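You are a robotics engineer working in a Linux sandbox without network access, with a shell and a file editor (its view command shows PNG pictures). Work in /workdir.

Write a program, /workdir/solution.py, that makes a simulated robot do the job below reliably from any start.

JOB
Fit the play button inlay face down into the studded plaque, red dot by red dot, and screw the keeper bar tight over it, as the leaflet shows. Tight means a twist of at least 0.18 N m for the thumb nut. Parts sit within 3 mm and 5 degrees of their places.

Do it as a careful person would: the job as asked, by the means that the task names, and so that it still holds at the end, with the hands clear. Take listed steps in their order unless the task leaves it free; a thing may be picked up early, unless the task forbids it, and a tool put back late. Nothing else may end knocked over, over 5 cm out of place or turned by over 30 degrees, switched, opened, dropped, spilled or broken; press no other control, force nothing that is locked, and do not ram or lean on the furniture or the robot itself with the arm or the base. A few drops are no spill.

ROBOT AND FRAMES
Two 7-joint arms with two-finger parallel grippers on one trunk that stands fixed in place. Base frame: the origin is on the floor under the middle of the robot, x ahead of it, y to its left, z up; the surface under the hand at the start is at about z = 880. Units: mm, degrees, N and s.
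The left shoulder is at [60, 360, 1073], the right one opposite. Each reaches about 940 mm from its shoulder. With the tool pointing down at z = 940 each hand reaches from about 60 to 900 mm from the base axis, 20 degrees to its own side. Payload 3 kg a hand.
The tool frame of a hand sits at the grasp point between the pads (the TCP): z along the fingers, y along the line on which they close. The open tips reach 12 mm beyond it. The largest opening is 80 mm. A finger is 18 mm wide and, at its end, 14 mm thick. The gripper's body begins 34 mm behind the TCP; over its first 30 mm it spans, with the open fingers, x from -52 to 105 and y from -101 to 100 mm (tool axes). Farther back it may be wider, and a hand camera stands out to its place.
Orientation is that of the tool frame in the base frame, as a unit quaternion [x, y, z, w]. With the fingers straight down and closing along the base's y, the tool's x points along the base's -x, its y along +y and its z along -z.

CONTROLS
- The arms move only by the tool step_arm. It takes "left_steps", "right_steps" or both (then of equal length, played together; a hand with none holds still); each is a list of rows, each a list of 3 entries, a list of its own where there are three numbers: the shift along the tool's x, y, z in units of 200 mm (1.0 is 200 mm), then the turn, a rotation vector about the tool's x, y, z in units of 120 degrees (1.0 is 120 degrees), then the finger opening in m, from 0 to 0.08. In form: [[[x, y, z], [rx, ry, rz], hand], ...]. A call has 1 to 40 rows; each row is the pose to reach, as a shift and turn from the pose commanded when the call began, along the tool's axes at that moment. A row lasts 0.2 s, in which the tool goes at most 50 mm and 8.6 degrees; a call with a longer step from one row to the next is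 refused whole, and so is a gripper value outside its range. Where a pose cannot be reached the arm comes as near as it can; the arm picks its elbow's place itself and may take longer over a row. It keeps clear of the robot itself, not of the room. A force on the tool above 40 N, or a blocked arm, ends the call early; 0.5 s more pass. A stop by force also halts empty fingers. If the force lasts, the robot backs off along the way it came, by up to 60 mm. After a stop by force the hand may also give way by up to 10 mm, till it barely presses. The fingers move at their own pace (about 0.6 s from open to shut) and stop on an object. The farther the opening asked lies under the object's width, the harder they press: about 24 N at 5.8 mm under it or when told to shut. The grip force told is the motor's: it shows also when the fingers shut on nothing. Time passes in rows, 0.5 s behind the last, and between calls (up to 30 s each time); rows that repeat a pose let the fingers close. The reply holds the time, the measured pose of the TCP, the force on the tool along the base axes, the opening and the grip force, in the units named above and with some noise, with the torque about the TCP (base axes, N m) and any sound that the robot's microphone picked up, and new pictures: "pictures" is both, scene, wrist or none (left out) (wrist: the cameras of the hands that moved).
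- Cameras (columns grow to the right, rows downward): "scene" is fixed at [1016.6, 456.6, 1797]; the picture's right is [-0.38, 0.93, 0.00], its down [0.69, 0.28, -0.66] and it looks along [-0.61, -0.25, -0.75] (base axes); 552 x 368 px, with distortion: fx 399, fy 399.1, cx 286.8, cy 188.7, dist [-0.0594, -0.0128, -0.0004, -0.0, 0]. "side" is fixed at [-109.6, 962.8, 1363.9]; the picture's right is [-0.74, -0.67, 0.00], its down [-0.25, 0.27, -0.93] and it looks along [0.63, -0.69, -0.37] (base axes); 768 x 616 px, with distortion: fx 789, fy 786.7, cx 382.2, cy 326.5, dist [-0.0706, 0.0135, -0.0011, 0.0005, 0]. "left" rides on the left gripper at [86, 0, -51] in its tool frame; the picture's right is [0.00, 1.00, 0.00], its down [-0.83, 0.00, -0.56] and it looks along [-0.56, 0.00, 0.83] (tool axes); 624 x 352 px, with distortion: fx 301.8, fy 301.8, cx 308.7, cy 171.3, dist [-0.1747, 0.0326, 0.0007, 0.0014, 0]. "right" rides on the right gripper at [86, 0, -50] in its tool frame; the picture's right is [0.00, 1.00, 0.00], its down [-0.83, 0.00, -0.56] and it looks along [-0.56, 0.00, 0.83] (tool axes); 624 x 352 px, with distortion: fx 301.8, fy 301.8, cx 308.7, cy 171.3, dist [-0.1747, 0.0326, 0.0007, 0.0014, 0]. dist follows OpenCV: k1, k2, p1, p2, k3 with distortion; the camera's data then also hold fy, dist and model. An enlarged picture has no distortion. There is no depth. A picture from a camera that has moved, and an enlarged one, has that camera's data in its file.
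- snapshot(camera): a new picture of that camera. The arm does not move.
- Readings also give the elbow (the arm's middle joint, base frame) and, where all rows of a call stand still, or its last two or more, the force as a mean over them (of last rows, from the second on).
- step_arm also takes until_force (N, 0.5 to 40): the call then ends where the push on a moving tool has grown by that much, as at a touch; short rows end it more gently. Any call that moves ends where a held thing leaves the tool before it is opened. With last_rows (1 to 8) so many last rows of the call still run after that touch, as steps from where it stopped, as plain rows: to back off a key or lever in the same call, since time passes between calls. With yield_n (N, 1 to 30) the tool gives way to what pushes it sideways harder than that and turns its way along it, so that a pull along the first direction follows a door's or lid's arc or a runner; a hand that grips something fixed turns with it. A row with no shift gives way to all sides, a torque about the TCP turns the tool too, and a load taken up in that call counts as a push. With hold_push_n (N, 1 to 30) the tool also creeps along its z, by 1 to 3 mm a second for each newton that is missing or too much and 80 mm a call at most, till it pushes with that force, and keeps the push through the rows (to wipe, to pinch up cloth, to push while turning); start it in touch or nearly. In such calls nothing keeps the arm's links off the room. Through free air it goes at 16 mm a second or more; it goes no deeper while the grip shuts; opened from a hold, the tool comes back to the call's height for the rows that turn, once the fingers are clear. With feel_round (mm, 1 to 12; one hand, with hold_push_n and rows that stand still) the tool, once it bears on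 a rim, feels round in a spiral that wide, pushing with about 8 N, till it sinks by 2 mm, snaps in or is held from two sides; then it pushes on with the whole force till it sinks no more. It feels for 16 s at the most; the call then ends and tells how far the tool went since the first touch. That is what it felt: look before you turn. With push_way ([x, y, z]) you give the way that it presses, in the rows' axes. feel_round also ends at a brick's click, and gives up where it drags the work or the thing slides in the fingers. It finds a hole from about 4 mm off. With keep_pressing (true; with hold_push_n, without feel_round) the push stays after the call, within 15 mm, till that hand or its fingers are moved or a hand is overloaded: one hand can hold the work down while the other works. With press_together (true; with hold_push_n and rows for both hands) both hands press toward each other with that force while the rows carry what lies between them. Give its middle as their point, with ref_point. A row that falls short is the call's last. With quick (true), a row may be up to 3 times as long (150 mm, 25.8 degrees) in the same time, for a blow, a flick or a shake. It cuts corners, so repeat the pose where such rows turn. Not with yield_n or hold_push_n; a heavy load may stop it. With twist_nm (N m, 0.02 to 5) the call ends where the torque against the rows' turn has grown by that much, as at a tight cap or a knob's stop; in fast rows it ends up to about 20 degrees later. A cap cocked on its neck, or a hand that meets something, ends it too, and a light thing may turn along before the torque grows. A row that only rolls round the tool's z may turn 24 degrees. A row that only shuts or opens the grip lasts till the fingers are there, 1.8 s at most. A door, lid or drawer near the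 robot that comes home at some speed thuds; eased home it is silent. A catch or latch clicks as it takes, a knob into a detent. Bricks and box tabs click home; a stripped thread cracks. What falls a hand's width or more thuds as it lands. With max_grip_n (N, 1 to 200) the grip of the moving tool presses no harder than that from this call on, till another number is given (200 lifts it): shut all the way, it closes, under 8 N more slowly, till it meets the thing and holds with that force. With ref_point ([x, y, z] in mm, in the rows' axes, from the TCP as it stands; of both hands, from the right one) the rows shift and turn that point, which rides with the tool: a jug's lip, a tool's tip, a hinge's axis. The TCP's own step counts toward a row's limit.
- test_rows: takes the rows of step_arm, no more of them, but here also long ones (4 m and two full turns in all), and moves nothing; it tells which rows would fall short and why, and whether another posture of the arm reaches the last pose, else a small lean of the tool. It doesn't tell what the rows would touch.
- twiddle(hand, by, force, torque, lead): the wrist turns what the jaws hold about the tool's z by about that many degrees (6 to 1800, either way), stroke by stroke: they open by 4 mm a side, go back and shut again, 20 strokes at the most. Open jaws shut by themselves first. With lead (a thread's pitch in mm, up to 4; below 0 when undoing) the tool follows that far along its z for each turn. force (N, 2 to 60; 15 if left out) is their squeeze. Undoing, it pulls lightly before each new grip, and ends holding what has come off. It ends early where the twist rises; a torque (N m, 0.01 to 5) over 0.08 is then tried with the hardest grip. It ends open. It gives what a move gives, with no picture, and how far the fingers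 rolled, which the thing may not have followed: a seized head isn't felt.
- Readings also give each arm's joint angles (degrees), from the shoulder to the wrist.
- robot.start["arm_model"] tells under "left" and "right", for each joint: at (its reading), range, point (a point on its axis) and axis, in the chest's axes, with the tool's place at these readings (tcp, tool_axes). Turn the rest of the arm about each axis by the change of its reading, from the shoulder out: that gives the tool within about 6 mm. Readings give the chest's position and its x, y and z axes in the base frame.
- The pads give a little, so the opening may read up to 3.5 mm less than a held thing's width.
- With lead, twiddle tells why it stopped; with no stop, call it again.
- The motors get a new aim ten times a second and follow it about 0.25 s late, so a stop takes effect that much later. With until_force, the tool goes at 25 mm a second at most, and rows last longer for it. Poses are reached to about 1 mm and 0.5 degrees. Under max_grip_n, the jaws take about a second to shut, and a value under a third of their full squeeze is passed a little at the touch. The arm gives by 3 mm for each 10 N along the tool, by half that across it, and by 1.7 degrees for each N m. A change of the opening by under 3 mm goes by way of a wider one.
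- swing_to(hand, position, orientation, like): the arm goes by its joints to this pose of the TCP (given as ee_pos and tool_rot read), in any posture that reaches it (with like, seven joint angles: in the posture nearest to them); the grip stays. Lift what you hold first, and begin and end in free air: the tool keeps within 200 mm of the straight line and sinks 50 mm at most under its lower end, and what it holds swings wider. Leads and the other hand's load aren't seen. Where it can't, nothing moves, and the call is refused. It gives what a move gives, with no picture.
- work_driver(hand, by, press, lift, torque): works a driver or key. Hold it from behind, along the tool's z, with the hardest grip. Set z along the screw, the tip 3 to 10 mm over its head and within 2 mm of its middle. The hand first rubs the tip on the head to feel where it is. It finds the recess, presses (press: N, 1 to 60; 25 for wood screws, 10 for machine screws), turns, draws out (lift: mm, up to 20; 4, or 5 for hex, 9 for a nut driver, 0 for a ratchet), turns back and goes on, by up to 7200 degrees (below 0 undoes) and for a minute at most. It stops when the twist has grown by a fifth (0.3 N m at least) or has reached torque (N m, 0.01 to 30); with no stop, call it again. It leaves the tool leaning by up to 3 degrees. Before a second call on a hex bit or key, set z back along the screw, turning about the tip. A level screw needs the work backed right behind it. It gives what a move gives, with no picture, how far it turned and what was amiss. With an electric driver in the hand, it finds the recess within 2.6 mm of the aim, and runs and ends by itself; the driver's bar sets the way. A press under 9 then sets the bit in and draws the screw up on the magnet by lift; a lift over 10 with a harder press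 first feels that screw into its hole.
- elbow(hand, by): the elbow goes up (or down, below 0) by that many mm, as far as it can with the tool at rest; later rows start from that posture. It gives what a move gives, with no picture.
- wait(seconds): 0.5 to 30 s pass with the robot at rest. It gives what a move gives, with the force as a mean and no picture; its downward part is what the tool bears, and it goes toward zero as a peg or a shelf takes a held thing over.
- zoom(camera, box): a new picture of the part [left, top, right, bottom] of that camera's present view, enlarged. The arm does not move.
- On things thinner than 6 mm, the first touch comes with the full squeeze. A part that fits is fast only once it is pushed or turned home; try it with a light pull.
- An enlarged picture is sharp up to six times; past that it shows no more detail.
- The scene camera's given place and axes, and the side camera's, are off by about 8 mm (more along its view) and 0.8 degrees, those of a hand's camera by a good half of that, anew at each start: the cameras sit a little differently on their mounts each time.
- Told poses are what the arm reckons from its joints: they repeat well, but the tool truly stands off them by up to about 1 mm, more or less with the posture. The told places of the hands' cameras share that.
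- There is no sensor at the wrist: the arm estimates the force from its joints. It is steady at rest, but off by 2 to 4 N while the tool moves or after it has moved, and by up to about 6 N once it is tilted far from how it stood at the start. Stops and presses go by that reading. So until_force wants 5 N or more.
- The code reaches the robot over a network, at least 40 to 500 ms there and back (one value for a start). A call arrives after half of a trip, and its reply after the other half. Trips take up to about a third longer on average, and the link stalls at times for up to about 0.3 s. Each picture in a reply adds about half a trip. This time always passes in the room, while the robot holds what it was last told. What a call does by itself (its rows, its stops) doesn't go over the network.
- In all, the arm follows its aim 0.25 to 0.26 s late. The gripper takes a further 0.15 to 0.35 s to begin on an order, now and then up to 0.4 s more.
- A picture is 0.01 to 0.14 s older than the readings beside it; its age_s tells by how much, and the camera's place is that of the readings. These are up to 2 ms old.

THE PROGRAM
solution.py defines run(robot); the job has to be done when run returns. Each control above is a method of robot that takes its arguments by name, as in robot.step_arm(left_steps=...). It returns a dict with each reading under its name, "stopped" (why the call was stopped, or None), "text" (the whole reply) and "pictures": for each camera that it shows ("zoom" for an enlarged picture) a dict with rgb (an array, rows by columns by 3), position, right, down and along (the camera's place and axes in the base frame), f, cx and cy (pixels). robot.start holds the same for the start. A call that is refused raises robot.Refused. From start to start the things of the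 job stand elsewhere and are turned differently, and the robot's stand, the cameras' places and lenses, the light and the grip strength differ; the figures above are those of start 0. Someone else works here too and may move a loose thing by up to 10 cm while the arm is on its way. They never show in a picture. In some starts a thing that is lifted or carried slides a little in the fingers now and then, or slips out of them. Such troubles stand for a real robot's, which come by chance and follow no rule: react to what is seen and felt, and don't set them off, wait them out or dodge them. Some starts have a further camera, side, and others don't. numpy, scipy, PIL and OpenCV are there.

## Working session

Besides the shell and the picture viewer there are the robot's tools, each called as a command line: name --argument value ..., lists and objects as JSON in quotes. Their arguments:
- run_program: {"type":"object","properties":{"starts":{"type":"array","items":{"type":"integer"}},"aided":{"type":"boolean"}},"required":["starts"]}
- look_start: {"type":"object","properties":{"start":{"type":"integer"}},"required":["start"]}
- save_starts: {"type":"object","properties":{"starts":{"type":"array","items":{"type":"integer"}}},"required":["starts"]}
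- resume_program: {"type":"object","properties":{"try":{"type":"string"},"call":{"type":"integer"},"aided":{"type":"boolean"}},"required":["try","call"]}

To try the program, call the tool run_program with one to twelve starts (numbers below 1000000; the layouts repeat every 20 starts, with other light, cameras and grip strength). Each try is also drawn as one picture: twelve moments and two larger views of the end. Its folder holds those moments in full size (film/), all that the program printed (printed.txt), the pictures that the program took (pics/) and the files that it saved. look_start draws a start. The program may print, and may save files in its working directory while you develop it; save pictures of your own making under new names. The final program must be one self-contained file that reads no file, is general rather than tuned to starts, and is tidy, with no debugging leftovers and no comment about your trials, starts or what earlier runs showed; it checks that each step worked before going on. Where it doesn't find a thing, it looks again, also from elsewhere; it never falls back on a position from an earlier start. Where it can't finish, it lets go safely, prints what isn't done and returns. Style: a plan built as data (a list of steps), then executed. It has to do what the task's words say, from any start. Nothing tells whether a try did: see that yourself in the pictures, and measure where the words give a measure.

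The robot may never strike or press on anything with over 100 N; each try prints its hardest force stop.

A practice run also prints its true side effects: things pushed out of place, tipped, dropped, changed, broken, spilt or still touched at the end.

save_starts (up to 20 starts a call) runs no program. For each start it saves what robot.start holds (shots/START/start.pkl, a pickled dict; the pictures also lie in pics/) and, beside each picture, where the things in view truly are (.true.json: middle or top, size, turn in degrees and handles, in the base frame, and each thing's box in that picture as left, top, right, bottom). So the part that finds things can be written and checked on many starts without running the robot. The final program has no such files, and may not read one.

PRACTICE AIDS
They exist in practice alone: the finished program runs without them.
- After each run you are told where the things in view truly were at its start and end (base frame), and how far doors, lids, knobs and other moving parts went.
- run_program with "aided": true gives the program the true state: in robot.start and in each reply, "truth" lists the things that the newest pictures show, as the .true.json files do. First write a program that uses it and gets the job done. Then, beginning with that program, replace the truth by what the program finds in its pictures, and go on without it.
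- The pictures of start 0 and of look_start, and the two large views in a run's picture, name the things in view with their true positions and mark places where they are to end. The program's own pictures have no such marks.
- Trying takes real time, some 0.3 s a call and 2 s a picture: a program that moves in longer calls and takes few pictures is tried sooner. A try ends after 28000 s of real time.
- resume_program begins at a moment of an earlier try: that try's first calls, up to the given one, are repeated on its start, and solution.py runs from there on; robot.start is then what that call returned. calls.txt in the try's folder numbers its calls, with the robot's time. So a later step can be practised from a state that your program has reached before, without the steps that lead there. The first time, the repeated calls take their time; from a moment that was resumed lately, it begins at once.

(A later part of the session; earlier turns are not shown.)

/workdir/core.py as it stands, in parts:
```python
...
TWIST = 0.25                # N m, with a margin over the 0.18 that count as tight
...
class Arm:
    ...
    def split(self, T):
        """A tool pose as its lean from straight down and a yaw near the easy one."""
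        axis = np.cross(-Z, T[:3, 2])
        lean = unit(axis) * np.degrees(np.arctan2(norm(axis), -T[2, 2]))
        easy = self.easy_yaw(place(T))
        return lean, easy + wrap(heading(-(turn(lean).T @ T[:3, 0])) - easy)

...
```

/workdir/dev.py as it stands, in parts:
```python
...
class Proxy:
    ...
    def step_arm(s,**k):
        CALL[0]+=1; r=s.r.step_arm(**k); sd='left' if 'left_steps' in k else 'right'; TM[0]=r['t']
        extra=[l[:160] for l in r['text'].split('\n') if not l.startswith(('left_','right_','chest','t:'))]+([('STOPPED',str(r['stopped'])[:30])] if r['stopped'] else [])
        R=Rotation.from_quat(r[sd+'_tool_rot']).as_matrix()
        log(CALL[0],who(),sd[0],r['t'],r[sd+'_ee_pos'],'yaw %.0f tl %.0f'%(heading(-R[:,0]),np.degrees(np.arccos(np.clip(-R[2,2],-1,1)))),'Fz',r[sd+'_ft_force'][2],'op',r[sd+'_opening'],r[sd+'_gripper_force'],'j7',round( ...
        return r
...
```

View /workdir/runs/010_start0/film.png

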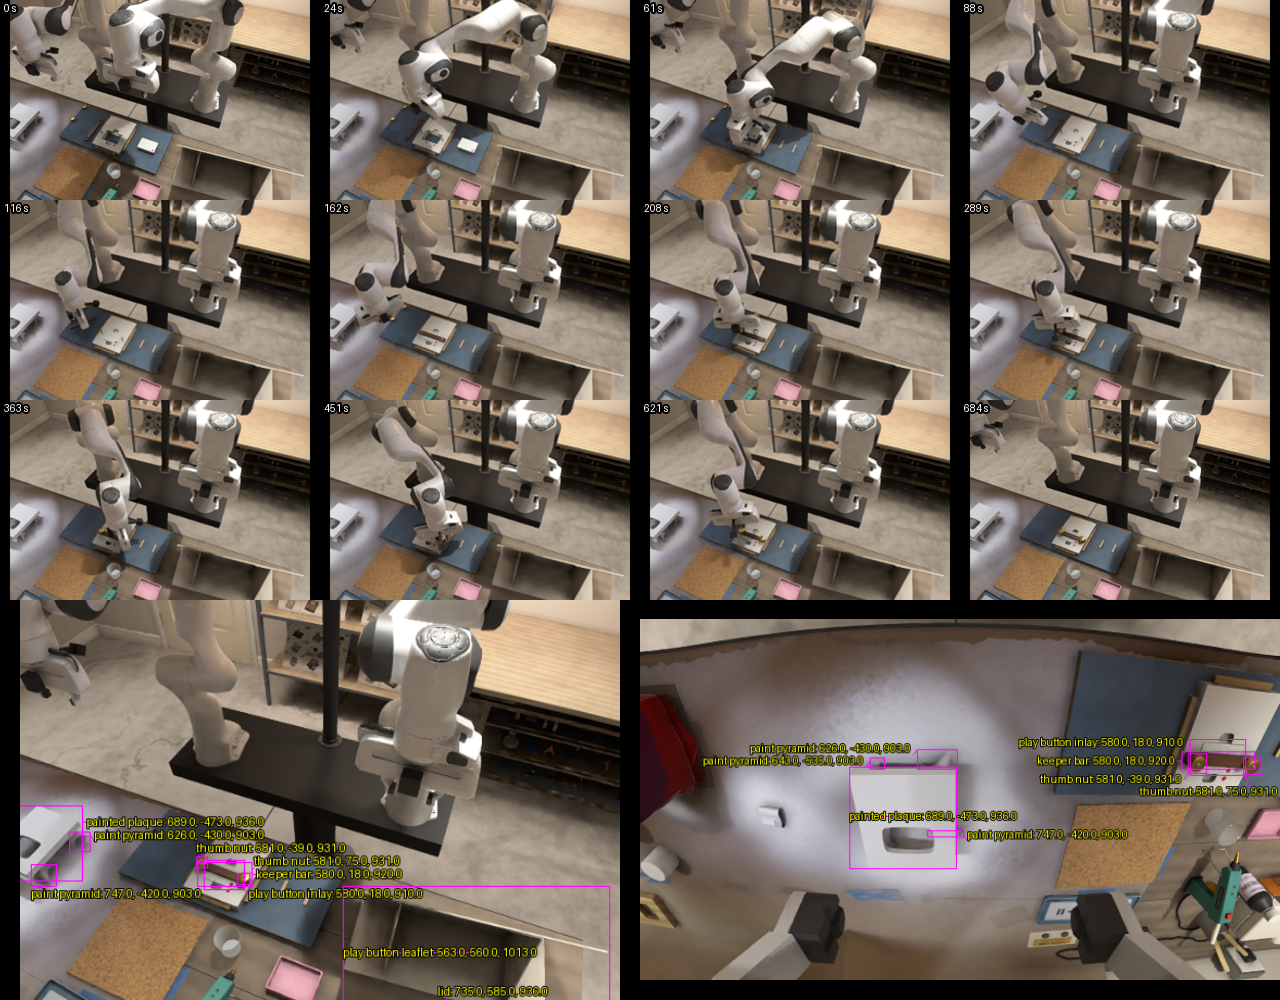

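```bash
cd /workdir && sed -i "s/if not l.startswith(('left_','right_','chest','t:'))\]/if not l.startswith(('left_','right_','chest','t:')) and 'joints allow' not in l]/; s/+(\[('STOPPED',str(r\['stopped'\])\[:30\])\] if r\['stopped'\] else \[\])//; s/'Fz',r\[sd+'_ft_force'\]\[2\]/'F',r[sd+'_ft_force'],'Tz',r[sd+'_torque'][2]/" dev.py && cat > L <<'E'
#!/bin/bash
# compact log
sed -E 's/\["(left|right) joints allow[^]]*\]"\]?,? ?//; s/install>//; s/>travel>move/>tr/; s/the force on the tool changed by as much.*/FORCE/; s/the torque grew by.*/TWIST/; s/stopped in row/ST/; s/\((left|right) hand\)://' $1/dbg.txt
E
chmod +x L; ./L runs/010_start0 | grep -v TRUE | tail -n +191 | grep -E "FIT|##|TWIST|FORCE" | cut -c1-150; echo; ./L runs/010_start11 | tail -n +52 | cut -c1-330
```

```text
   FIT39 c186 run_down>gap>measure_plaque plaque [578.   18.1 914.6] yaw 0.1 tilt 0.0 q 0.84 s 48
   FIT40 c187 run_down>gap>measure_seat thumb nut [578.1 -38.9 932.9] yaw 0.1 tilt 0.1 q 0.80 s 38
## done: run the right nut down
   FIT41 c193 find>inspect thumb nut [ 461.2 -227.8  902.2] yaw 90.0 tilt 1.3 q 0.84 s 76
   FIT42 c193 find>inspect thumb nut [ 461.3 -227.6  905.7] yaw 89.9 tilt 178.5 q 0.55 s 51
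   FIT43 c196 pick>confirm thumb nut [ 461.4 -227.8  902.1] yaw 90.0 tilt 1.2 q 0.81 s 39
   FIT44 c201 pick>confirm thumb nut [ 461.5 -227.7  902. ] yaw 90.0 tilt 1.1 q 0.81 s 39
   FIT45 c205 measure_load thumb nut [ 460.6 -228.4  962.2] yaw -74.9 tilt 0.4 q 0.76 s 33
   FIT46 c208 insert>measure_load thumb nut [577.6  74.3 962.2] yaw 89.7 tilt 0.4 q 0.68 s 28
   FIT47 c209 insert>measure_plaque plaque [578.1  18.2 914.7] yaw 0.1 tilt 0.0 q 0.94 s 81
213 insert>feel r 333.8 [578.0, 75.9, 957.3] yaw 90 tl 0 Fz 2.3 op 24.3 24.3 j7 -39 "ST 7  FORCE
   FIT48 c216 insert>measure_load thumb nut [577.5  74.6 962.7] yaw 90.4 tilt 0.4 q 0.74 s 32
   FIT49 c217 insert>measure_plaque plaque [578.2  18.  914.7] yaw 0.1 tilt 0.0 q 0.94 s 81
221 insert>feel r 343.4 [578.8, 77.3, 947.2] yaw 90 tl 1 Fz 2.6 op 24.3 24.0 j7 -40 "ST 12  FORCE
   FIT50 c224 measure_plaque plaque [578.2  17.8 914.6] yaw 0.1 tilt 0.0 q 0.92 s 78
   FIT51 c225 measure_seat thumb nut [578.1  74.8 937.8] yaw 0.1 tilt 0.3 q 0.82 s 39
## done: put a nut on the left stud
   FIT52 c227 tighten>gap>measure_plaque plaque [578.1  18.  914.4] yaw 0.1 tilt 0.0 q 0.94 s 81
   FIT53 c228 tighten>gap>measure_seat thumb nut [578.   75.  937.3] yaw 0.1 tilt 0.4 q 0.82 s 40
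267 tighten>screw>roll r 418.8 [579.2, 76.7, 942.4] yaw 61 tl 0 Fz 0.8 op 24.3 24.1 j7 -14 'ST 8  TWIST
   FIT54 c271 tighten>gap>measure_plaque plaque [578.1  17.8 914.5] yaw 0.1 tilt 0.0 q 0.94 s 80
   FIT55 c272 tighten>gap>measure_seat thumb nut [578.1  74.8 933.5] yaw 0.1 tilt 0.2 q 0.82 s 40
   FIT56 c283 tighten>gap>measure_plaque plaque [578.   17.9 914.6] yaw 0.1 tilt 0.0 q 0.94 s 80
   FIT57 c284 tighten>gap>measure_seat thumb nut [578.   74.9 933.3] yaw 0.1 tilt 0.3 q 0.80 s 38
   FIT58 c305 tighten>gap>measure_plaque plaque [578.   17.7 914.6] yaw 0.1 tilt 0.0 q 0.94 s 80
   FIT59 c306 tighten>gap>measure_seat thumb nut [578.   74.7 931.6] yaw 0.1 tilt 0.2 q 0.78 s 36
311 tighten>screw>roll r 492.3 [578.1, 75.4, 940.9] yaw 17 tl 0 Fz 1.5 op 24.3 24.4 j7 27 'ST 11  TWIST
   FIT60 c315 tighten>gap>measure_plaque plaque [578.9  18.3 914.7] yaw -0.7 tilt 0.0 q 0.92 s 77
   FIT61 c316 tighten>gap>measure_seat thumb nut [579.7  75.2 931.3] yaw -0.7 tilt 0.2 q 0.76 s 35
323 tighten>screw>roll r 510.0 [579.1, 75.8, 941.0] yaw -165 tl 0 Fz 1.4 op 24.3 24.1 j7 -141 'ST 7  TWIST
## done: tighten the left nut
   FIT62 c327 tighten>gap>measure_plaque plaque [578.7  18.2 914.7] yaw -0.5 tilt 0.0 q 0.92 s 47
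   FIT63 c328 tighten>gap>measure_seat thumb nut [578.3 -38.8 932.9] yaw -0.5 tilt 0.1 q 0.79 s 38
335 tighten>screw>roll r 528.7 [579.4, -38.1, 942.2] yaw 77 tl 0 Fz 1.8 op 24.3 24.1 j7 -40 'ST 8  TWIST
   FIT64 c339 tighten>gap>measure_plaque plaque [579.   18.1 914.6] yaw -0.1 tilt 0.0 q 0.91 s 50
   FIT65 c340 tighten>gap>measure_seat thumb nut [578.8 -38.9 932.5] yaw -0.1 tilt 0.2 q 0.80 s 38
   FIT66 c349 tighten>gap>measure_plaque plaque [578.5  18.  914.6] yaw -0.0 tilt 0.0 q 0.85 s 47
   FIT67 c350 tighten>gap>measure_seat thumb nut [578.5 -39.  932.3] yaw -0.0 tilt 0.1 q 0.79 s 38
357 tighten>screw>roll r 562.6 [578.8, -36.6, 941.2] yaw 103 tl 0 Fz 1.2 op 24.3 24.2 j7 -65 'ST 6  TWIST
   FIT68 c361 tighten>gap>measure_plaque plaque [578.6  17.8 914.4] yaw 0.1 tilt 0.0 q 0.90 s 49
   FIT69 c362 tighten>gap>measure_seat thumb nut [578.8 -39.2 931.7] yaw 0.1 tilt 0.2 q 0.80 s 38
   FIT70 c371 tighten>gap>measure_plaque plaque [578.5  17.8 914.5] yaw -0.0 tilt 0.0 q 0.87 s 48
   FIT71 c372 tighten>gap>measure_seat thumb nut [578.5 -39.2 931.7] yaw -0.0 tilt 0.1 q 0.80 s 38
378 tighten>screw>roll r 595.8 [578.8, -39.0, 940.6] yaw 74 tl 0 Fz 2.7 op 24.3 23.8 j7 -38 'ST 7  TWIST
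   FIT72 c382 tighten>gap>measure_plaque plaque [578.2  17.7 914.5] yaw 0.1 tilt 0.0 q 0.90 s 48
   FIT73 c383 tighten>gap>measure_seat thumb nut [578.3 -39.3 931.4] yaw 0.1 tilt 0.2 q 0.76 s 35
388 tighten>screw>roll r 611.3 [578.1, -38.6, 940.8] yaw 172 tl 0 Fz 2.2 op 24.3 24.1 j7 -132 'ST 9  TWIST
   FIT74 c392 tighten>gap>measure_plaque plaque [578.3  17.6 914.5] yaw 0.1 tilt 0.0 q 0.92 s 51
   FIT75 c393 tighten>gap>measure_seat thumb nut [578.4 -39.4 931.4] yaw 0.1 tilt 0.1 q 0.77 s 35
398 tighten>screw>roll r 627.4 [578.0, -38.9, 941.1] yaw -169 tl 0 Fz 2.6 op 24.3 23.9 j7 -150 'ST 5  TWIST
## done: tighten the right nut
   FIT76 c402 tighten>gap>measure_plaque plaque [578.6  17.3 914.6] yaw 0.1 tilt 0.0 q 0.93 s 78
   FIT77 c403 tighten>gap>measure_seat thumb nut [578.5  74.4 931.1] yaw 0.1 tilt 0.2 q 0.76 s 35
410 tighten>screw>roll r 645.1 [578.5, 75.7, 940.0] yaw -177 tl 0 Fz 2.3 op 25.1 23.9 j7 -131 'ST 3  TWIST
   FIT78 c414 tighten>gap>measure_plaque plaque [579.3  17.9 914.5] yaw 0.5 tilt 0.0 q 0.93 s 80
   FIT79 c415 tighten>gap>measure_seat thumb nut [578.9  75.  931.2] yaw 0.5 tilt 0.4 q 0.76 s 35
422 tighten>screw>roll r 664.0 [578.2, 75.0, 940.1] yaw -164 tl 0 Fz 2.2 op 24.3 24.3 j7 -143 'ST 7  TWIST
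## done: try the left nut again
   FIT80 c427 check_all>measure_plaque plaque [580.   17.4 914.5] yaw 0.1 tilt 0.0 q 0.94 s 79
   FIT81 c428 check_all>measure_seat inlay [580.1  16.9 909.3] yaw 89.8 tilt 1.1 q 0.72 s 43
## the inlay sits 1.3 mm and 1.1 degrees from its place
   FIT82 c430 check_all>measure_plaque plaque [580.2  17.8 914.4] yaw 0.1 tilt 0.0 q 0.95 s 79
   FIT83 c431 check_all>measure_seat keeper bar [579.   17.8 921.5] yaw 89.6 tilt 0.8 q 0.82 s 34
## the keeper bar sits 1.3 mm and 0.9 degrees from its place
   FIT84 c433 check_all>measure_plaque plaque [579.9  18.2 914.6] yaw 0.1 tilt 0.0 q 0.95 s 101
   FIT85 c434 check_all>measure_seat thumb nut [580.  -39.  930.5] yaw 0.1 tilt 0.8 q 0.75 s 33
## the thumb nut sits 1.6 mm and 0.8 degrees from its place
   FIT86 c436 check_all>measure_plaque plaque [579.9  17.2 914.5] yaw 0.0 tilt 0.0 q 0.96 s 70
   FIT87 c437 check_all>measure_seat thumb nut [579.8  74.4 931.6] yaw 0.0 tilt 0.7 q 0.75 s 33
## the thumb nut sits 0.5 mm and 0.7 degrees from its place
## done: check the work

   TRUE [('lay', [504.0, 145.0, 963.0], -90.0, 0), ('bar', [384.0, -206.0, 891.0], -89.0, 51), ('nut', [486.0, -307.0, 886.0], -126.0, 0), ('nut', [556.0, -320.0, 886.0], 108.0, 180)]
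   FIT6 c36 measure_load inlay [503.7 145.8 962.1] yaw 90.3 tilt 0.4 q 0.81 s 58
37 insert>tr l 68.0 [530.2, -28.5, 970.8] yaw -90 tl 0 Fz -2.1 op 53.4 25.3 j7 -47 
   TRUE [('lay', [530.0, -30.0, 962.0], -90.0, 0), ('bar', [384.0, -206.0, 891.0], -89.0, 51), ('nut', [486.0, -307.0, 886.0], -126.0, 0), ('nut', [556.0, -320.0, 886.0], 108.0, 180)]
   FIT7 c38 insert>measure_load inlay [529.7 -28.9 961.8] yaw 90.3 tilt 0.4 q 0.82 s 59
   TRUE [('lay', [530.0, -29.0, 962.0], -90.0, 0), ('bar', [384.0, -206.0, 891.0], -89.0, 51), ('nut', [486.0, -307.0, 886.0], -126.0, 0), ('nut', [556.0, -320.0, 886.0], 108.0, 180)]
   FIT8 c39 insert>measure_plaque plaque [529.7 -29.4 913.3] yaw 0.3 tilt 0.1 q 0.83 s 90
40 insert>settle>move l 70.6 [529.8, -28.3, 932.5] yaw -90 tl 0 Fz -0.7 op 53.4 25.0 j7 -46 
41 insert>settle>move l 71.7 [530.0, -29.2, 932.2] yaw -90 tl 0 Fz -0.7 op 53.4 24.8 j7 -46 
42 insert>feel l 75.0 [530.7, -29.3, 918.4] yaw -90 tl 0 Fz 0.6 op 53.4 24.9 j7 -46 "ST 13  FORCE
43 insert>fingers l 76.6 [530.7, -29.3, 918.3] yaw -90 tl 0 Fz 0.1 op 59.4 0.1 j7 -46 
44 insert>tr l 77.8 [531.3, -29.2, 971.8] yaw -90 tl 0 Fz -0.8 op 59.4 0.0 j7 -47 
   TRUE [('lay', [531.0, -31.0, 910.0], -90.0, 0), ('bar', [384.0, -206.0, 891.0], -89.0, 51), ('nut', [486.0, -307.0, 886.0], -126.0, 0), ('nut', [556.0, -320.0, 886.0], 108.0, 180)]
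   FIT9 c45 measure_plaque plaque [530.4 -29.  913.1] yaw 0.3 tilt 0.1 q 0.65 s 106
   TRUE [('lay', [531.0, -31.0, 910.0], -90.0, 0), ('bar', [384.0, -206.0, 891.0], -89.0, 51), ('nut', [486.0, -307.0, 886.0], -126.0, 0), ('nut', [556.0, -320.0, 886.0], 108.0, 180)]
   FIT10 c46 measure_seat inlay [530.9 -29.5 909.3] yaw 90.4 tilt 0.5 q 0.73 s 53
## done: fit the inlay into the pocket
47 find>survey>use>park>tr l 82.0 [480.2, 100.3, 1250.2] yaw 0 tl 0 Fz -1.6 op 59.4 0.0 j7 30 
48 find>survey>use>park>move l 84.4 [479.8, 400.1, 1250.3] yaw -0 tl 0 Fz -1.1 op 59.4 0.0 j7 -1 
49 find>survey>use>move r 86.7 [479.0, -99.8, 1249.5] yaw 0 tl 0 Fz -0.8 op 80.0 0.0 j7 28 
50 find>survey>tr r 88.3 [552.2, -158.9, 1198.8] yaw 1 tl 20 Fz -0.5 op 80.0 0.0 j7 21 
   TRUE [('lay', [531.0, -31.0, 910.0], -90.0, 0), ('bar', [384.0, -206.0, 891.0], -89.0, 51), ('nut', [486.0, -307.0, 886.0], -126.0, 0), ('nut', [556.0, -320.0, 886.0], 108.0, 180)]
   scan thumb nut [(1.17, [552.0, -313.0], 0), (1.12, [486.0, -301.0], 0), (0.38, [642.0, -31.0], 0)]
   scan keeper bar [(1.13, [390.0, -205.0], 90), (1.1, [504.0, -107.0], 0), (0.94, [710.0, 165.0], 177)]
52 find>inspect>tr r 93.5 [387.7, -172.6, 1044.5] yaw 25 tl 12 Fz -1.5 op 80.0 0.0 j7 -2 
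   TRUE [('lay', [531.0, -31.0, 910.0], -90.0, 0), ('bar', [384.0, -206.0, 891.0], -89.0, 51), ('nut', [486.0, -307.0, 886.0], -126.0, 0), ('nut', [556.0, -320.0, 886.0], 108.0, 180)]
   scan keeper bar [(1.4, [380.0, -205.0], 90)]
54 find>inspect>tr r 95.7 [457.7, -205.4, 1044.0] yaw 25 tl 12 Fz -1.1 op 80.0 0.0 j7 -6 
   TRUE [('lay', [531.0, -31.0, 910.0], -90.0, 0), ('bar', [384.0, -206.0, 891.0], -89.0, 51), ('nut', [486.0, -307.0, 886.0], -126.0, 0), ('nut', [556.0, -320.0, 886.0], 108.0, 180)]
   scan keeper bar [(1.5, [384.0, -205.0], 93)]
   FIT11 c55 find>inspect keeper bar [ 383.1 -205.3  890. ] yaw 91.2 tilt 48.7 q 0.80 s 154
56 stand_up>tr r 100.9 [403.0, -204.6, 971.9] yaw 92 tl 14 Fz -1.1 op 80.0 0.1 j7 -62 
57 stand_up>feel r 104.5 [403.5, -204.4, 903.8] yaw 92 tl 14 Fz -0.4 op 80.0 0.0 j7 -56 
58 stand_up>feel r 107.2 [416.3, -203.5, 904.3] yaw 92 tl 14 Fz 0.0 op 80.0 0.1 j7 -57 "ST 10  FORCE
59 stand_up>move r 108.3 [412.9, -204.5, 904.2] yaw 92 tl 14 Fz -0.7 op 80.0 0.1 j7 -57 
60 stand_up>tr r 109.6 [411.4, -204.3, 972.1] yaw 91 tl 14 Fz -0.9 op 80.0 0.0 j7 -63 
61 find>inspect>tr r 111.3 [353.0, -192.0, 1032.8] yaw 85 tl 12 Fz -1.5 op 80.0 0.0 j7 -53 
   TRUE [('lay', [531.0, -31.0, 910.0], -90.0, 0), ('bar', [387.0, -205.0, 890.0], -89.0, 90), ('nut', [486.0, -307.0, 886.0], -126.0, 0), ('nut', [556.0, -320.0, 886.0], 108.0, 180)]
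   scan keeper bar [(1.4, [381.0, -201.0], 90)]
63 find>inspect>tr r 113.5 [417.5, -146.9, 1033.1] yaw 85 tl 12 Fz -2.3 op 80.0 0.1 j7 -50 
   TRUE [('lay', [531.0, -31.0, 910.0], -90.0, 0), ('bar', [387.0, -205.0, 890.0], -89.0, 90), ('nut', [486.0, -307.0, 886.0], -126.0, 0), ('nut', [556.0, -320.0, 886.0], 108.0, 180)]
   scan keeper bar [(1.56, [381.0, -183.0], 90)]
   FIT12 c64 find>inspect keeper bar [ 381.5 -191.3  888.1] yaw 90.2 tilt 26.1 q 0.50 s 69
65 pick>tr r 116.6 [380.9, -192.0, 971.7] yaw 90 tl 0 Fz -0.4 op 31.9 0.1 j7 -66 
66 pick>feel r 119.8 [381.8, -191.2, 915.8] yaw 90 tl 0 Fz -0.1 op 31.9 0.1 j7 -65 
   TRUE [('lay', [531.0, -31.0, 910.0], -90.0, 0), ('bar', [387.0, -205.0, 890.0], -89.0, 90), ('nut', [486.0, -307.0, 886.0], -126.0, 0), ('nut', [556.0, -320.0, 886.0], 108.0, 180)]
   FIT13 c67 pick>confirm keeper bar [ 381.  -191.3  888.5] yaw 90.3 tilt 25.7 q 0.54 s 36
68 pick>settle>move r 121.4 [380.9, -191.5, 916.0] yaw 90 tl 0 Fz -0.4 op 31.9 0.0 j7 -65 
69 pick>feel r 123.3 [381.2, -191.5, 907.0] yaw 90 tl 0 Fz -0.7 op 31.9 0.0 j7 -65 "ST 6  FORCE
70 pick>move r 124.3 [381.2, -191.4, 907.9] yaw 90 tl 0 Fz -1.3 op 31.9 0.1 j7 -65 
   TRUE [('lay', [531.0, -31.0, 910.0], -90.0, 0), ('bar', [387.0, -205.0, 890.0], -89.0, 90), ('nut', [486.0, -307.0, 886.0], -126.0, 0), ('nut', [556.0, -320.0, 886.0], 108.0, 180)]
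   FIT14 c71 pick>confirm keeper bar [ 380.9 -192.4  888.9] yaw 90.2 tilt 25.2 q 0.53 s 34
72 pick>take>fingers r 126.4 [381.2, -191.5, 908.0] yaw 90 tl 0 Fz -1.3 op 8.1 25.3 j7 -65 
## the fingers closed to 8 mm on the keeper bar; trying again
73 let_go>fingers r 128.0 [381.2, -191.5, 908.0] yaw 90 tl 0 Fz -1.6 op 18.0 0.1 j7 -65 
74 let_go r 130.2 [381.2, -192.0, 971.8] yaw 90 tl 0 Fz -1.5 op 18.0 0.0 j7 -66 
75 find>survey>tr r 133.9 [553.1, -159.6, 1197.1] yaw 0 tl 20 Fz -0.6 op 18.0 0.1 j7 20 
   TRUE [('lay', [531.0, -31.0, 910.0], -90.0, 0), ('bar', [383.0, -205.0, 890.0], -90.0, 90), ('nut', [486.0, -307.0, 886.0], -126.0, 0), ('nut', [556.0, -320.0, 886.0], 108.0, 180)]
   scan thumb nut [(1.18, [552.0, -313.0], 0), (1.15, [486.0, -303.0], 0), (0.44, [754.0, -31.0], 0)]
   scan keeper bar [(1.1, [504.0, -109.0], 0), (1.04, [388.0, -203.0], 90), (0.94, [388.0, -97.0], 93)]
77 find>inspect>tr r 138.4 [515.2, -78.8, 1044.4] yaw -0 tl 12 Fz -1.9 op 18.0 0.0 j7 28 
   TRUE [('lay', [531.0, -31.0, 910.0], -90.0, 0), ('bar', [383.0, -205.0, 890.0], -90.0, 90), ('nut', [486.0, -307.0, 886.0], -126.0, 0), ('nut', [556.0, -320.0, 886.0], 108.0, 180)]
   scan keeper bar [(0.82, [506.0, -111.0], 0)]
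79 find>inspect>tr r 140.6 [564.9, -139.5, 1043.9] yaw -0 tl 12 Fz -1.0 op 18.0 0.1 j7 22 
   TRUE [('lay', [531.0, -31.0, 910.0], -90.0, 0), ('bar', [383.0, -205.0, 890.0], -90.0, 90), ('nut', [486.0, -307.0, 886.0], -126.0, 0), ('nut', [556.0, -320.0, 886.0], 108.0, 180)]
   scan keeper bar [(1.0, [520.0, -107.0], 0)]
   FIT15 c80 find>inspect keeper bar [ 513.3 -109.4  895.9] yaw 0.0 tilt 85.8 q 0.51 s 60
81 pick>tr r 143.8 [501.1, -109.3, 971.4] yaw 0 tl 0 Fz -1.3 op 20.9 0.1 j7 29 
82 pick>feel r 146.6 [501.4, -109.4, 925.8] yaw 0 tl 0 Fz 3.5 op 20.9 0.1 j7 31 
   TRUE [('lay', [531.0, -31.0, 910.0], -90.0, 0), ('bar', [383.0, -205.0, 890.0], -90.0, 90), ('nut', [486.0, -307.0, 886.0], -126.0, 0), ('nut', [556.0, -320.0, 886.0], 108.0, 180)]
   FIT16 c83 pick>confirm keeper bar [ 513.  -109.6  896.4] yaw -0.1 tilt 86.0 q 0.77 s 35
84 pick>settle>move r 148.2 [501.4, -109.4, 925.8] yaw 0 tl 0 Fz 3.3 op 20.9 0.1 j7 31 
85 pick>settle>move r 149.3 [501.4, -109.4, 925.8] yaw 0 tl 0 Fz 6.7 op 20.9 0.0 j7 30 
## the right arm falls short; trying again
86 let_go r 151.2 [500.6, -109.6, 968.1] yaw 0 tl 0 Fz -0.7 op 20.9 0.0 j7 29 
## Stopped: the right arm falls short. Not done: lay the keeper bar over the studs; put a nut on the right stud; run the right nut down; put a nut on the left stud; tighten the left nut; tighten the right nut; try the left nut again; check the work
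87 withdraw>let_go r 152.3 [500.6, -109.7, 971.9] yaw 0 tl 0 Fz -1.1 op 20.9 0.1 j7 29 
88 withdraw>park>tr r 154.5 [479.8, -100.0, 1249.9] yaw -0 tl 0 Fz -1.4 op 80.0 0.2 j7 29 
89 withdraw>park>move r 157.0 [478.5, -399.7, 1250.5] yaw -0 tl 0 Fz -0.2 op 80.0 0.1 j7 -2 
```

```bash
cd /workdir && python - <<'E'
import cv2,numpy as np
ims=[cv2.imread(f'runs/010_start11/fits/{n:03d}.jpg') for n in (11,12,15)]
W=1400
ims=[cv2.resize(i,(W,int(i.shape[0]*W/i.shape[1]))) for i in ims]
cv2.imwrite('v/a.png',np.vstack(ims)); print([i.shape for i in ims])
E
```

```text
[(392, 1400, 3), (392, 1400, 3), (392, 1400, 3)]
```

View /workdir/v/a.png

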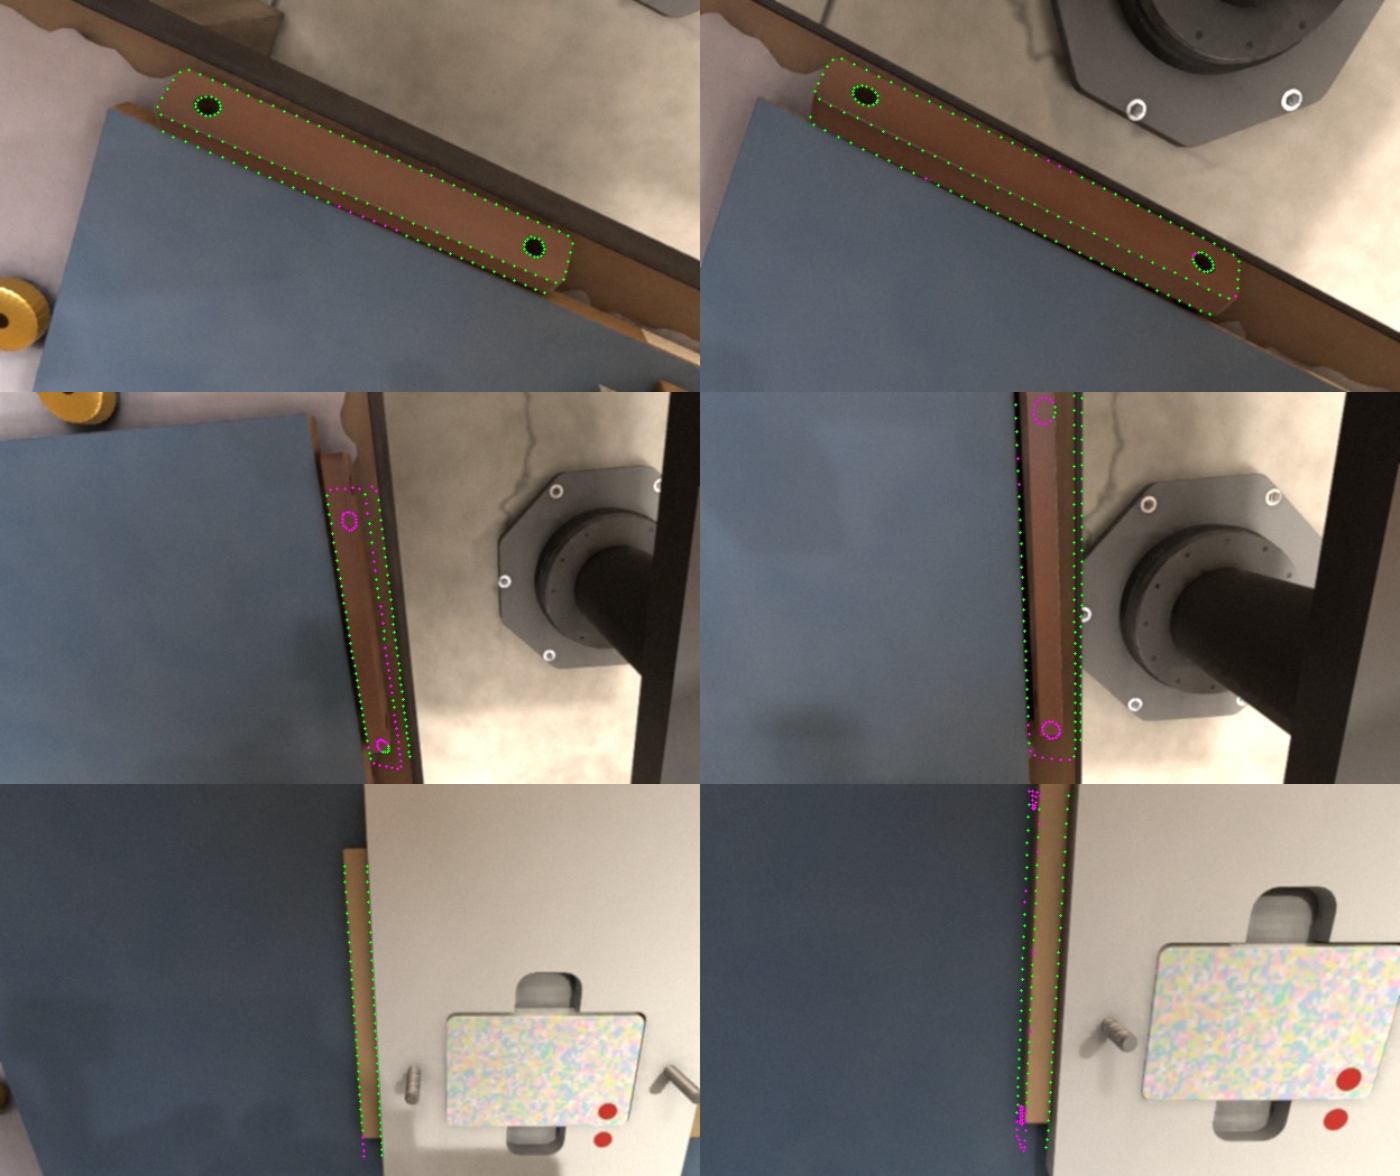

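```bash
cd /workdir && cp solution.py stub.py && cat > solution.py <<'E'
def run(robot):
    def show(r): print(r['stopped'], r['right_ee_pos'], [l for l in r['text'].split('\n') if not l.startswith(('left','right_','chest'))], [k for k in r if not k.startswith(('left','right_','chest'))])
    show(robot.step_arm(right_steps=[[[-0.2*k,0,0],[0,0,0],0.08] for k in range(1,13)]))
    show(robot.step_arm(right_steps=[[[0,0,0],[0,0,0],0.08]]))
    show(robot.step_arm(right_steps=[[[-0.02,0,0],[0,0,0],0.08]]))
    show(robot.step_arm(right_steps=[[[-0.02,0,0],[0,0,0],0.08]]))
    show(robot.step_arm(right_steps=[[[0.2*k,0,0],[0,0,0],0.08] for k in range(1,6)]))
    show(robot.step_arm(right_steps=[[[0,0,0],[0,0,k/6],0.08] for k in range(1,13)]))
    show(robot.step_arm(right_steps=[[[0,0,0],[0,0,0],0.08]]))
E
```

```text
(no output)
```

run_program --starts '[0]' --aided true

```text
start 0: the program ran to its end; ended at 14 s after 7 calls; force stops 0; side effects: none; picture: runs/011_start0/film.png
truly, at the start (base frame, mm): play button inlay middle [555.0, 195.0, 908.0], turned -90.0 degrees; keeper bar middle [568.0, -96.0, 899.0], turned 179.0 degrees; thumb nut middle [555.0, -236.0, 901.0], turned 50.0 degrees; thumb nut middle [462.0, -227.0, 901.0], turned -152.0 degrees; paint pyramid middle [626.0, -430.0, 903.0], turned -91.0 degrees; painted plaque middle [689.0, -473.0, 936.0], turned -90.0 degrees; studded plaque middle [555.0, 20.0, 918.0], turned -90.0 degrees; button kit board middle [555.0, 20.0, 892.0], turned -90.0 degrees; paint pyramid middle [747.0, -420.0, 903.0], turned -52.0 degrees; mixing cup middle [725.0, 115.0, 908.0], turned -90.0 degrees; paint pyramid middle [643.0, -535.0, 903.0], turned -79.0 degrees; glue gun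 switch middle [893.0, 165.0, 1001.0], slid to 0.0 (shut 0.0, open 8.0); resin mould middle [740.0, 275.0, 888.0], turned -90.0 degrees; cork mat middle [800.0, -75.0, 882.0], turned -89.0 degrees; paint pyramid middle [767.0, -534.0, 903.0], turned -82.0 degrees; lid middle [900.0, 285.0, 1008.0], turned -80.0 degrees
truly, at the end (base frame, mm): play button inlay middle [555.0, 195.0, 908.0], turned -90.0 degrees; keeper bar middle [568.0, -96.0, 899.0], turned 179.0 degrees; thumb nut middle [555.0, -236.0, 901.0], turned 50.0 degrees; thumb nut middle [462.0, -227.0, 901.0], turned -152.0 degrees; paint pyramid middle [626.0, -430.0, 903.0], turned -91.0 degrees; painted plaque middle [689.0, -473.0, 936.0], turned -90.0 degrees; studded plaque middle [555.0, 20.0, 918.0], turned -90.0 degrees; paint pyramid middle [747.0, -420.0, 903.0], turned -52.0 degrees; button kit board middle [555.0, 20.0, 892.0], turned -90.0 degrees; mixing cup middle [725.0, 115.0, 908.0], turned -90.0 degrees; paint pyramid middle [643.0, -535.0, 903.0], turned -79.0 degrees; cork mat middle [800.0, -75.0, 882.0], turned -89.0 degrees; glue gun switch middle [893.0, 165.0, 1001.0], slid to 0.0 (shut 0.0, open 8.0); resin mould middle [740.0, 275.0, 888.0], turned -90.0 degrees; paint pyramid middle [767.0, -534.0, 903.0], turned -82.0 degrees; lid middle [900.0, 285.0, 1008.0], turned -80.0 degrees
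truly, parts that move: glue gun switch slides from 0 (shut) to 8 (open) mm: 0 at the start, 0 to 0 on the way, 0 at the end
None [780.2, -263.2, 1197.1] ['t: 2.3', 'right hand out of reach, approached as far as the arm can: row 6 (row 6: the arm is stretched; short by 21.0 mm and 0.0 degrees)', "right joints allow a turn about the tool's z of: [110.0, -220.0]"] ['stopped', 'text', 't', 'right hand out of reach, approached as far as the arm can', "right joints allow a turn about the tool's z of", 'truth', 'pictures']
None [780.3, -263.3, 1196.3] ['t: 3.1', "right joints allow a turn about the tool's z of: [110.0, -220.0]"] ['stopped', 'text', 't', "right joints allow a turn about the tool's z of", 'truth', 'pictures']
None [780.7, -263.1, 1196.6] ['t: 3.9', 'right hand out of reach, approached as far as the arm can: row 1 (row 1: the arm is stretched; short by 3.0 mm and 0.0 degrees)', "right joints allow a turn about the tool's z of: [110.0, -220.0]"] ['stopped', 'text', 't', 'right hand out of reach, approached as far as the arm can', "right joints allow a turn about the tool's z of", 'truth', 'pictures']
None [780.8, -263.1, 1196.0] ['t: 4.7', 'right hand out of reach, approached as far as the arm can: row 1 (row 1: the arm is stretched; short by 4.0 mm and 0.0 degrees)', "right joints allow a turn about the tool's z of: [110.0, -220.0]"] ['stopped', 'text', 't', 'right hand out of reach, approached as far as the arm can', "right joints allow a turn about the tool's z of", 'truth', 'pictures']
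None [582.4, -263.0, 1195.5] ['t: 7.6', "right joints allow a turn about the tool's z of: [110.0, -220.0]"] ['stopped', 'text', 't', "right joints allow a turn about the tool's z of", 'truth', 'pictures']
None [581.0, -263.5, 1194.6] ['t: 13.6', 'right hand out of reach, approached as far as the arm can: row 9 (row 9: joint 2, 7 at its end (1 is at the shoulder); short by 0.0 mm and 22.0 degrees)', "right joints allow a turn about the tool's z of: [0.0, -330.0]"] ['stopped', 'text', 't', 'right hand out of reach, approached as far as the arm can', "right joints allow a turn about the tool's z of", 'truth', 'pictures']
None [581.0, -263.5, 1194.5] ['t: 14.3', "right joints allow a turn about the tool's z of: [0.0, -330.0]"] ['stopped', 'text', 't', "right joints allow a turn about the tool's z of", 'truth', 'pictures']
```

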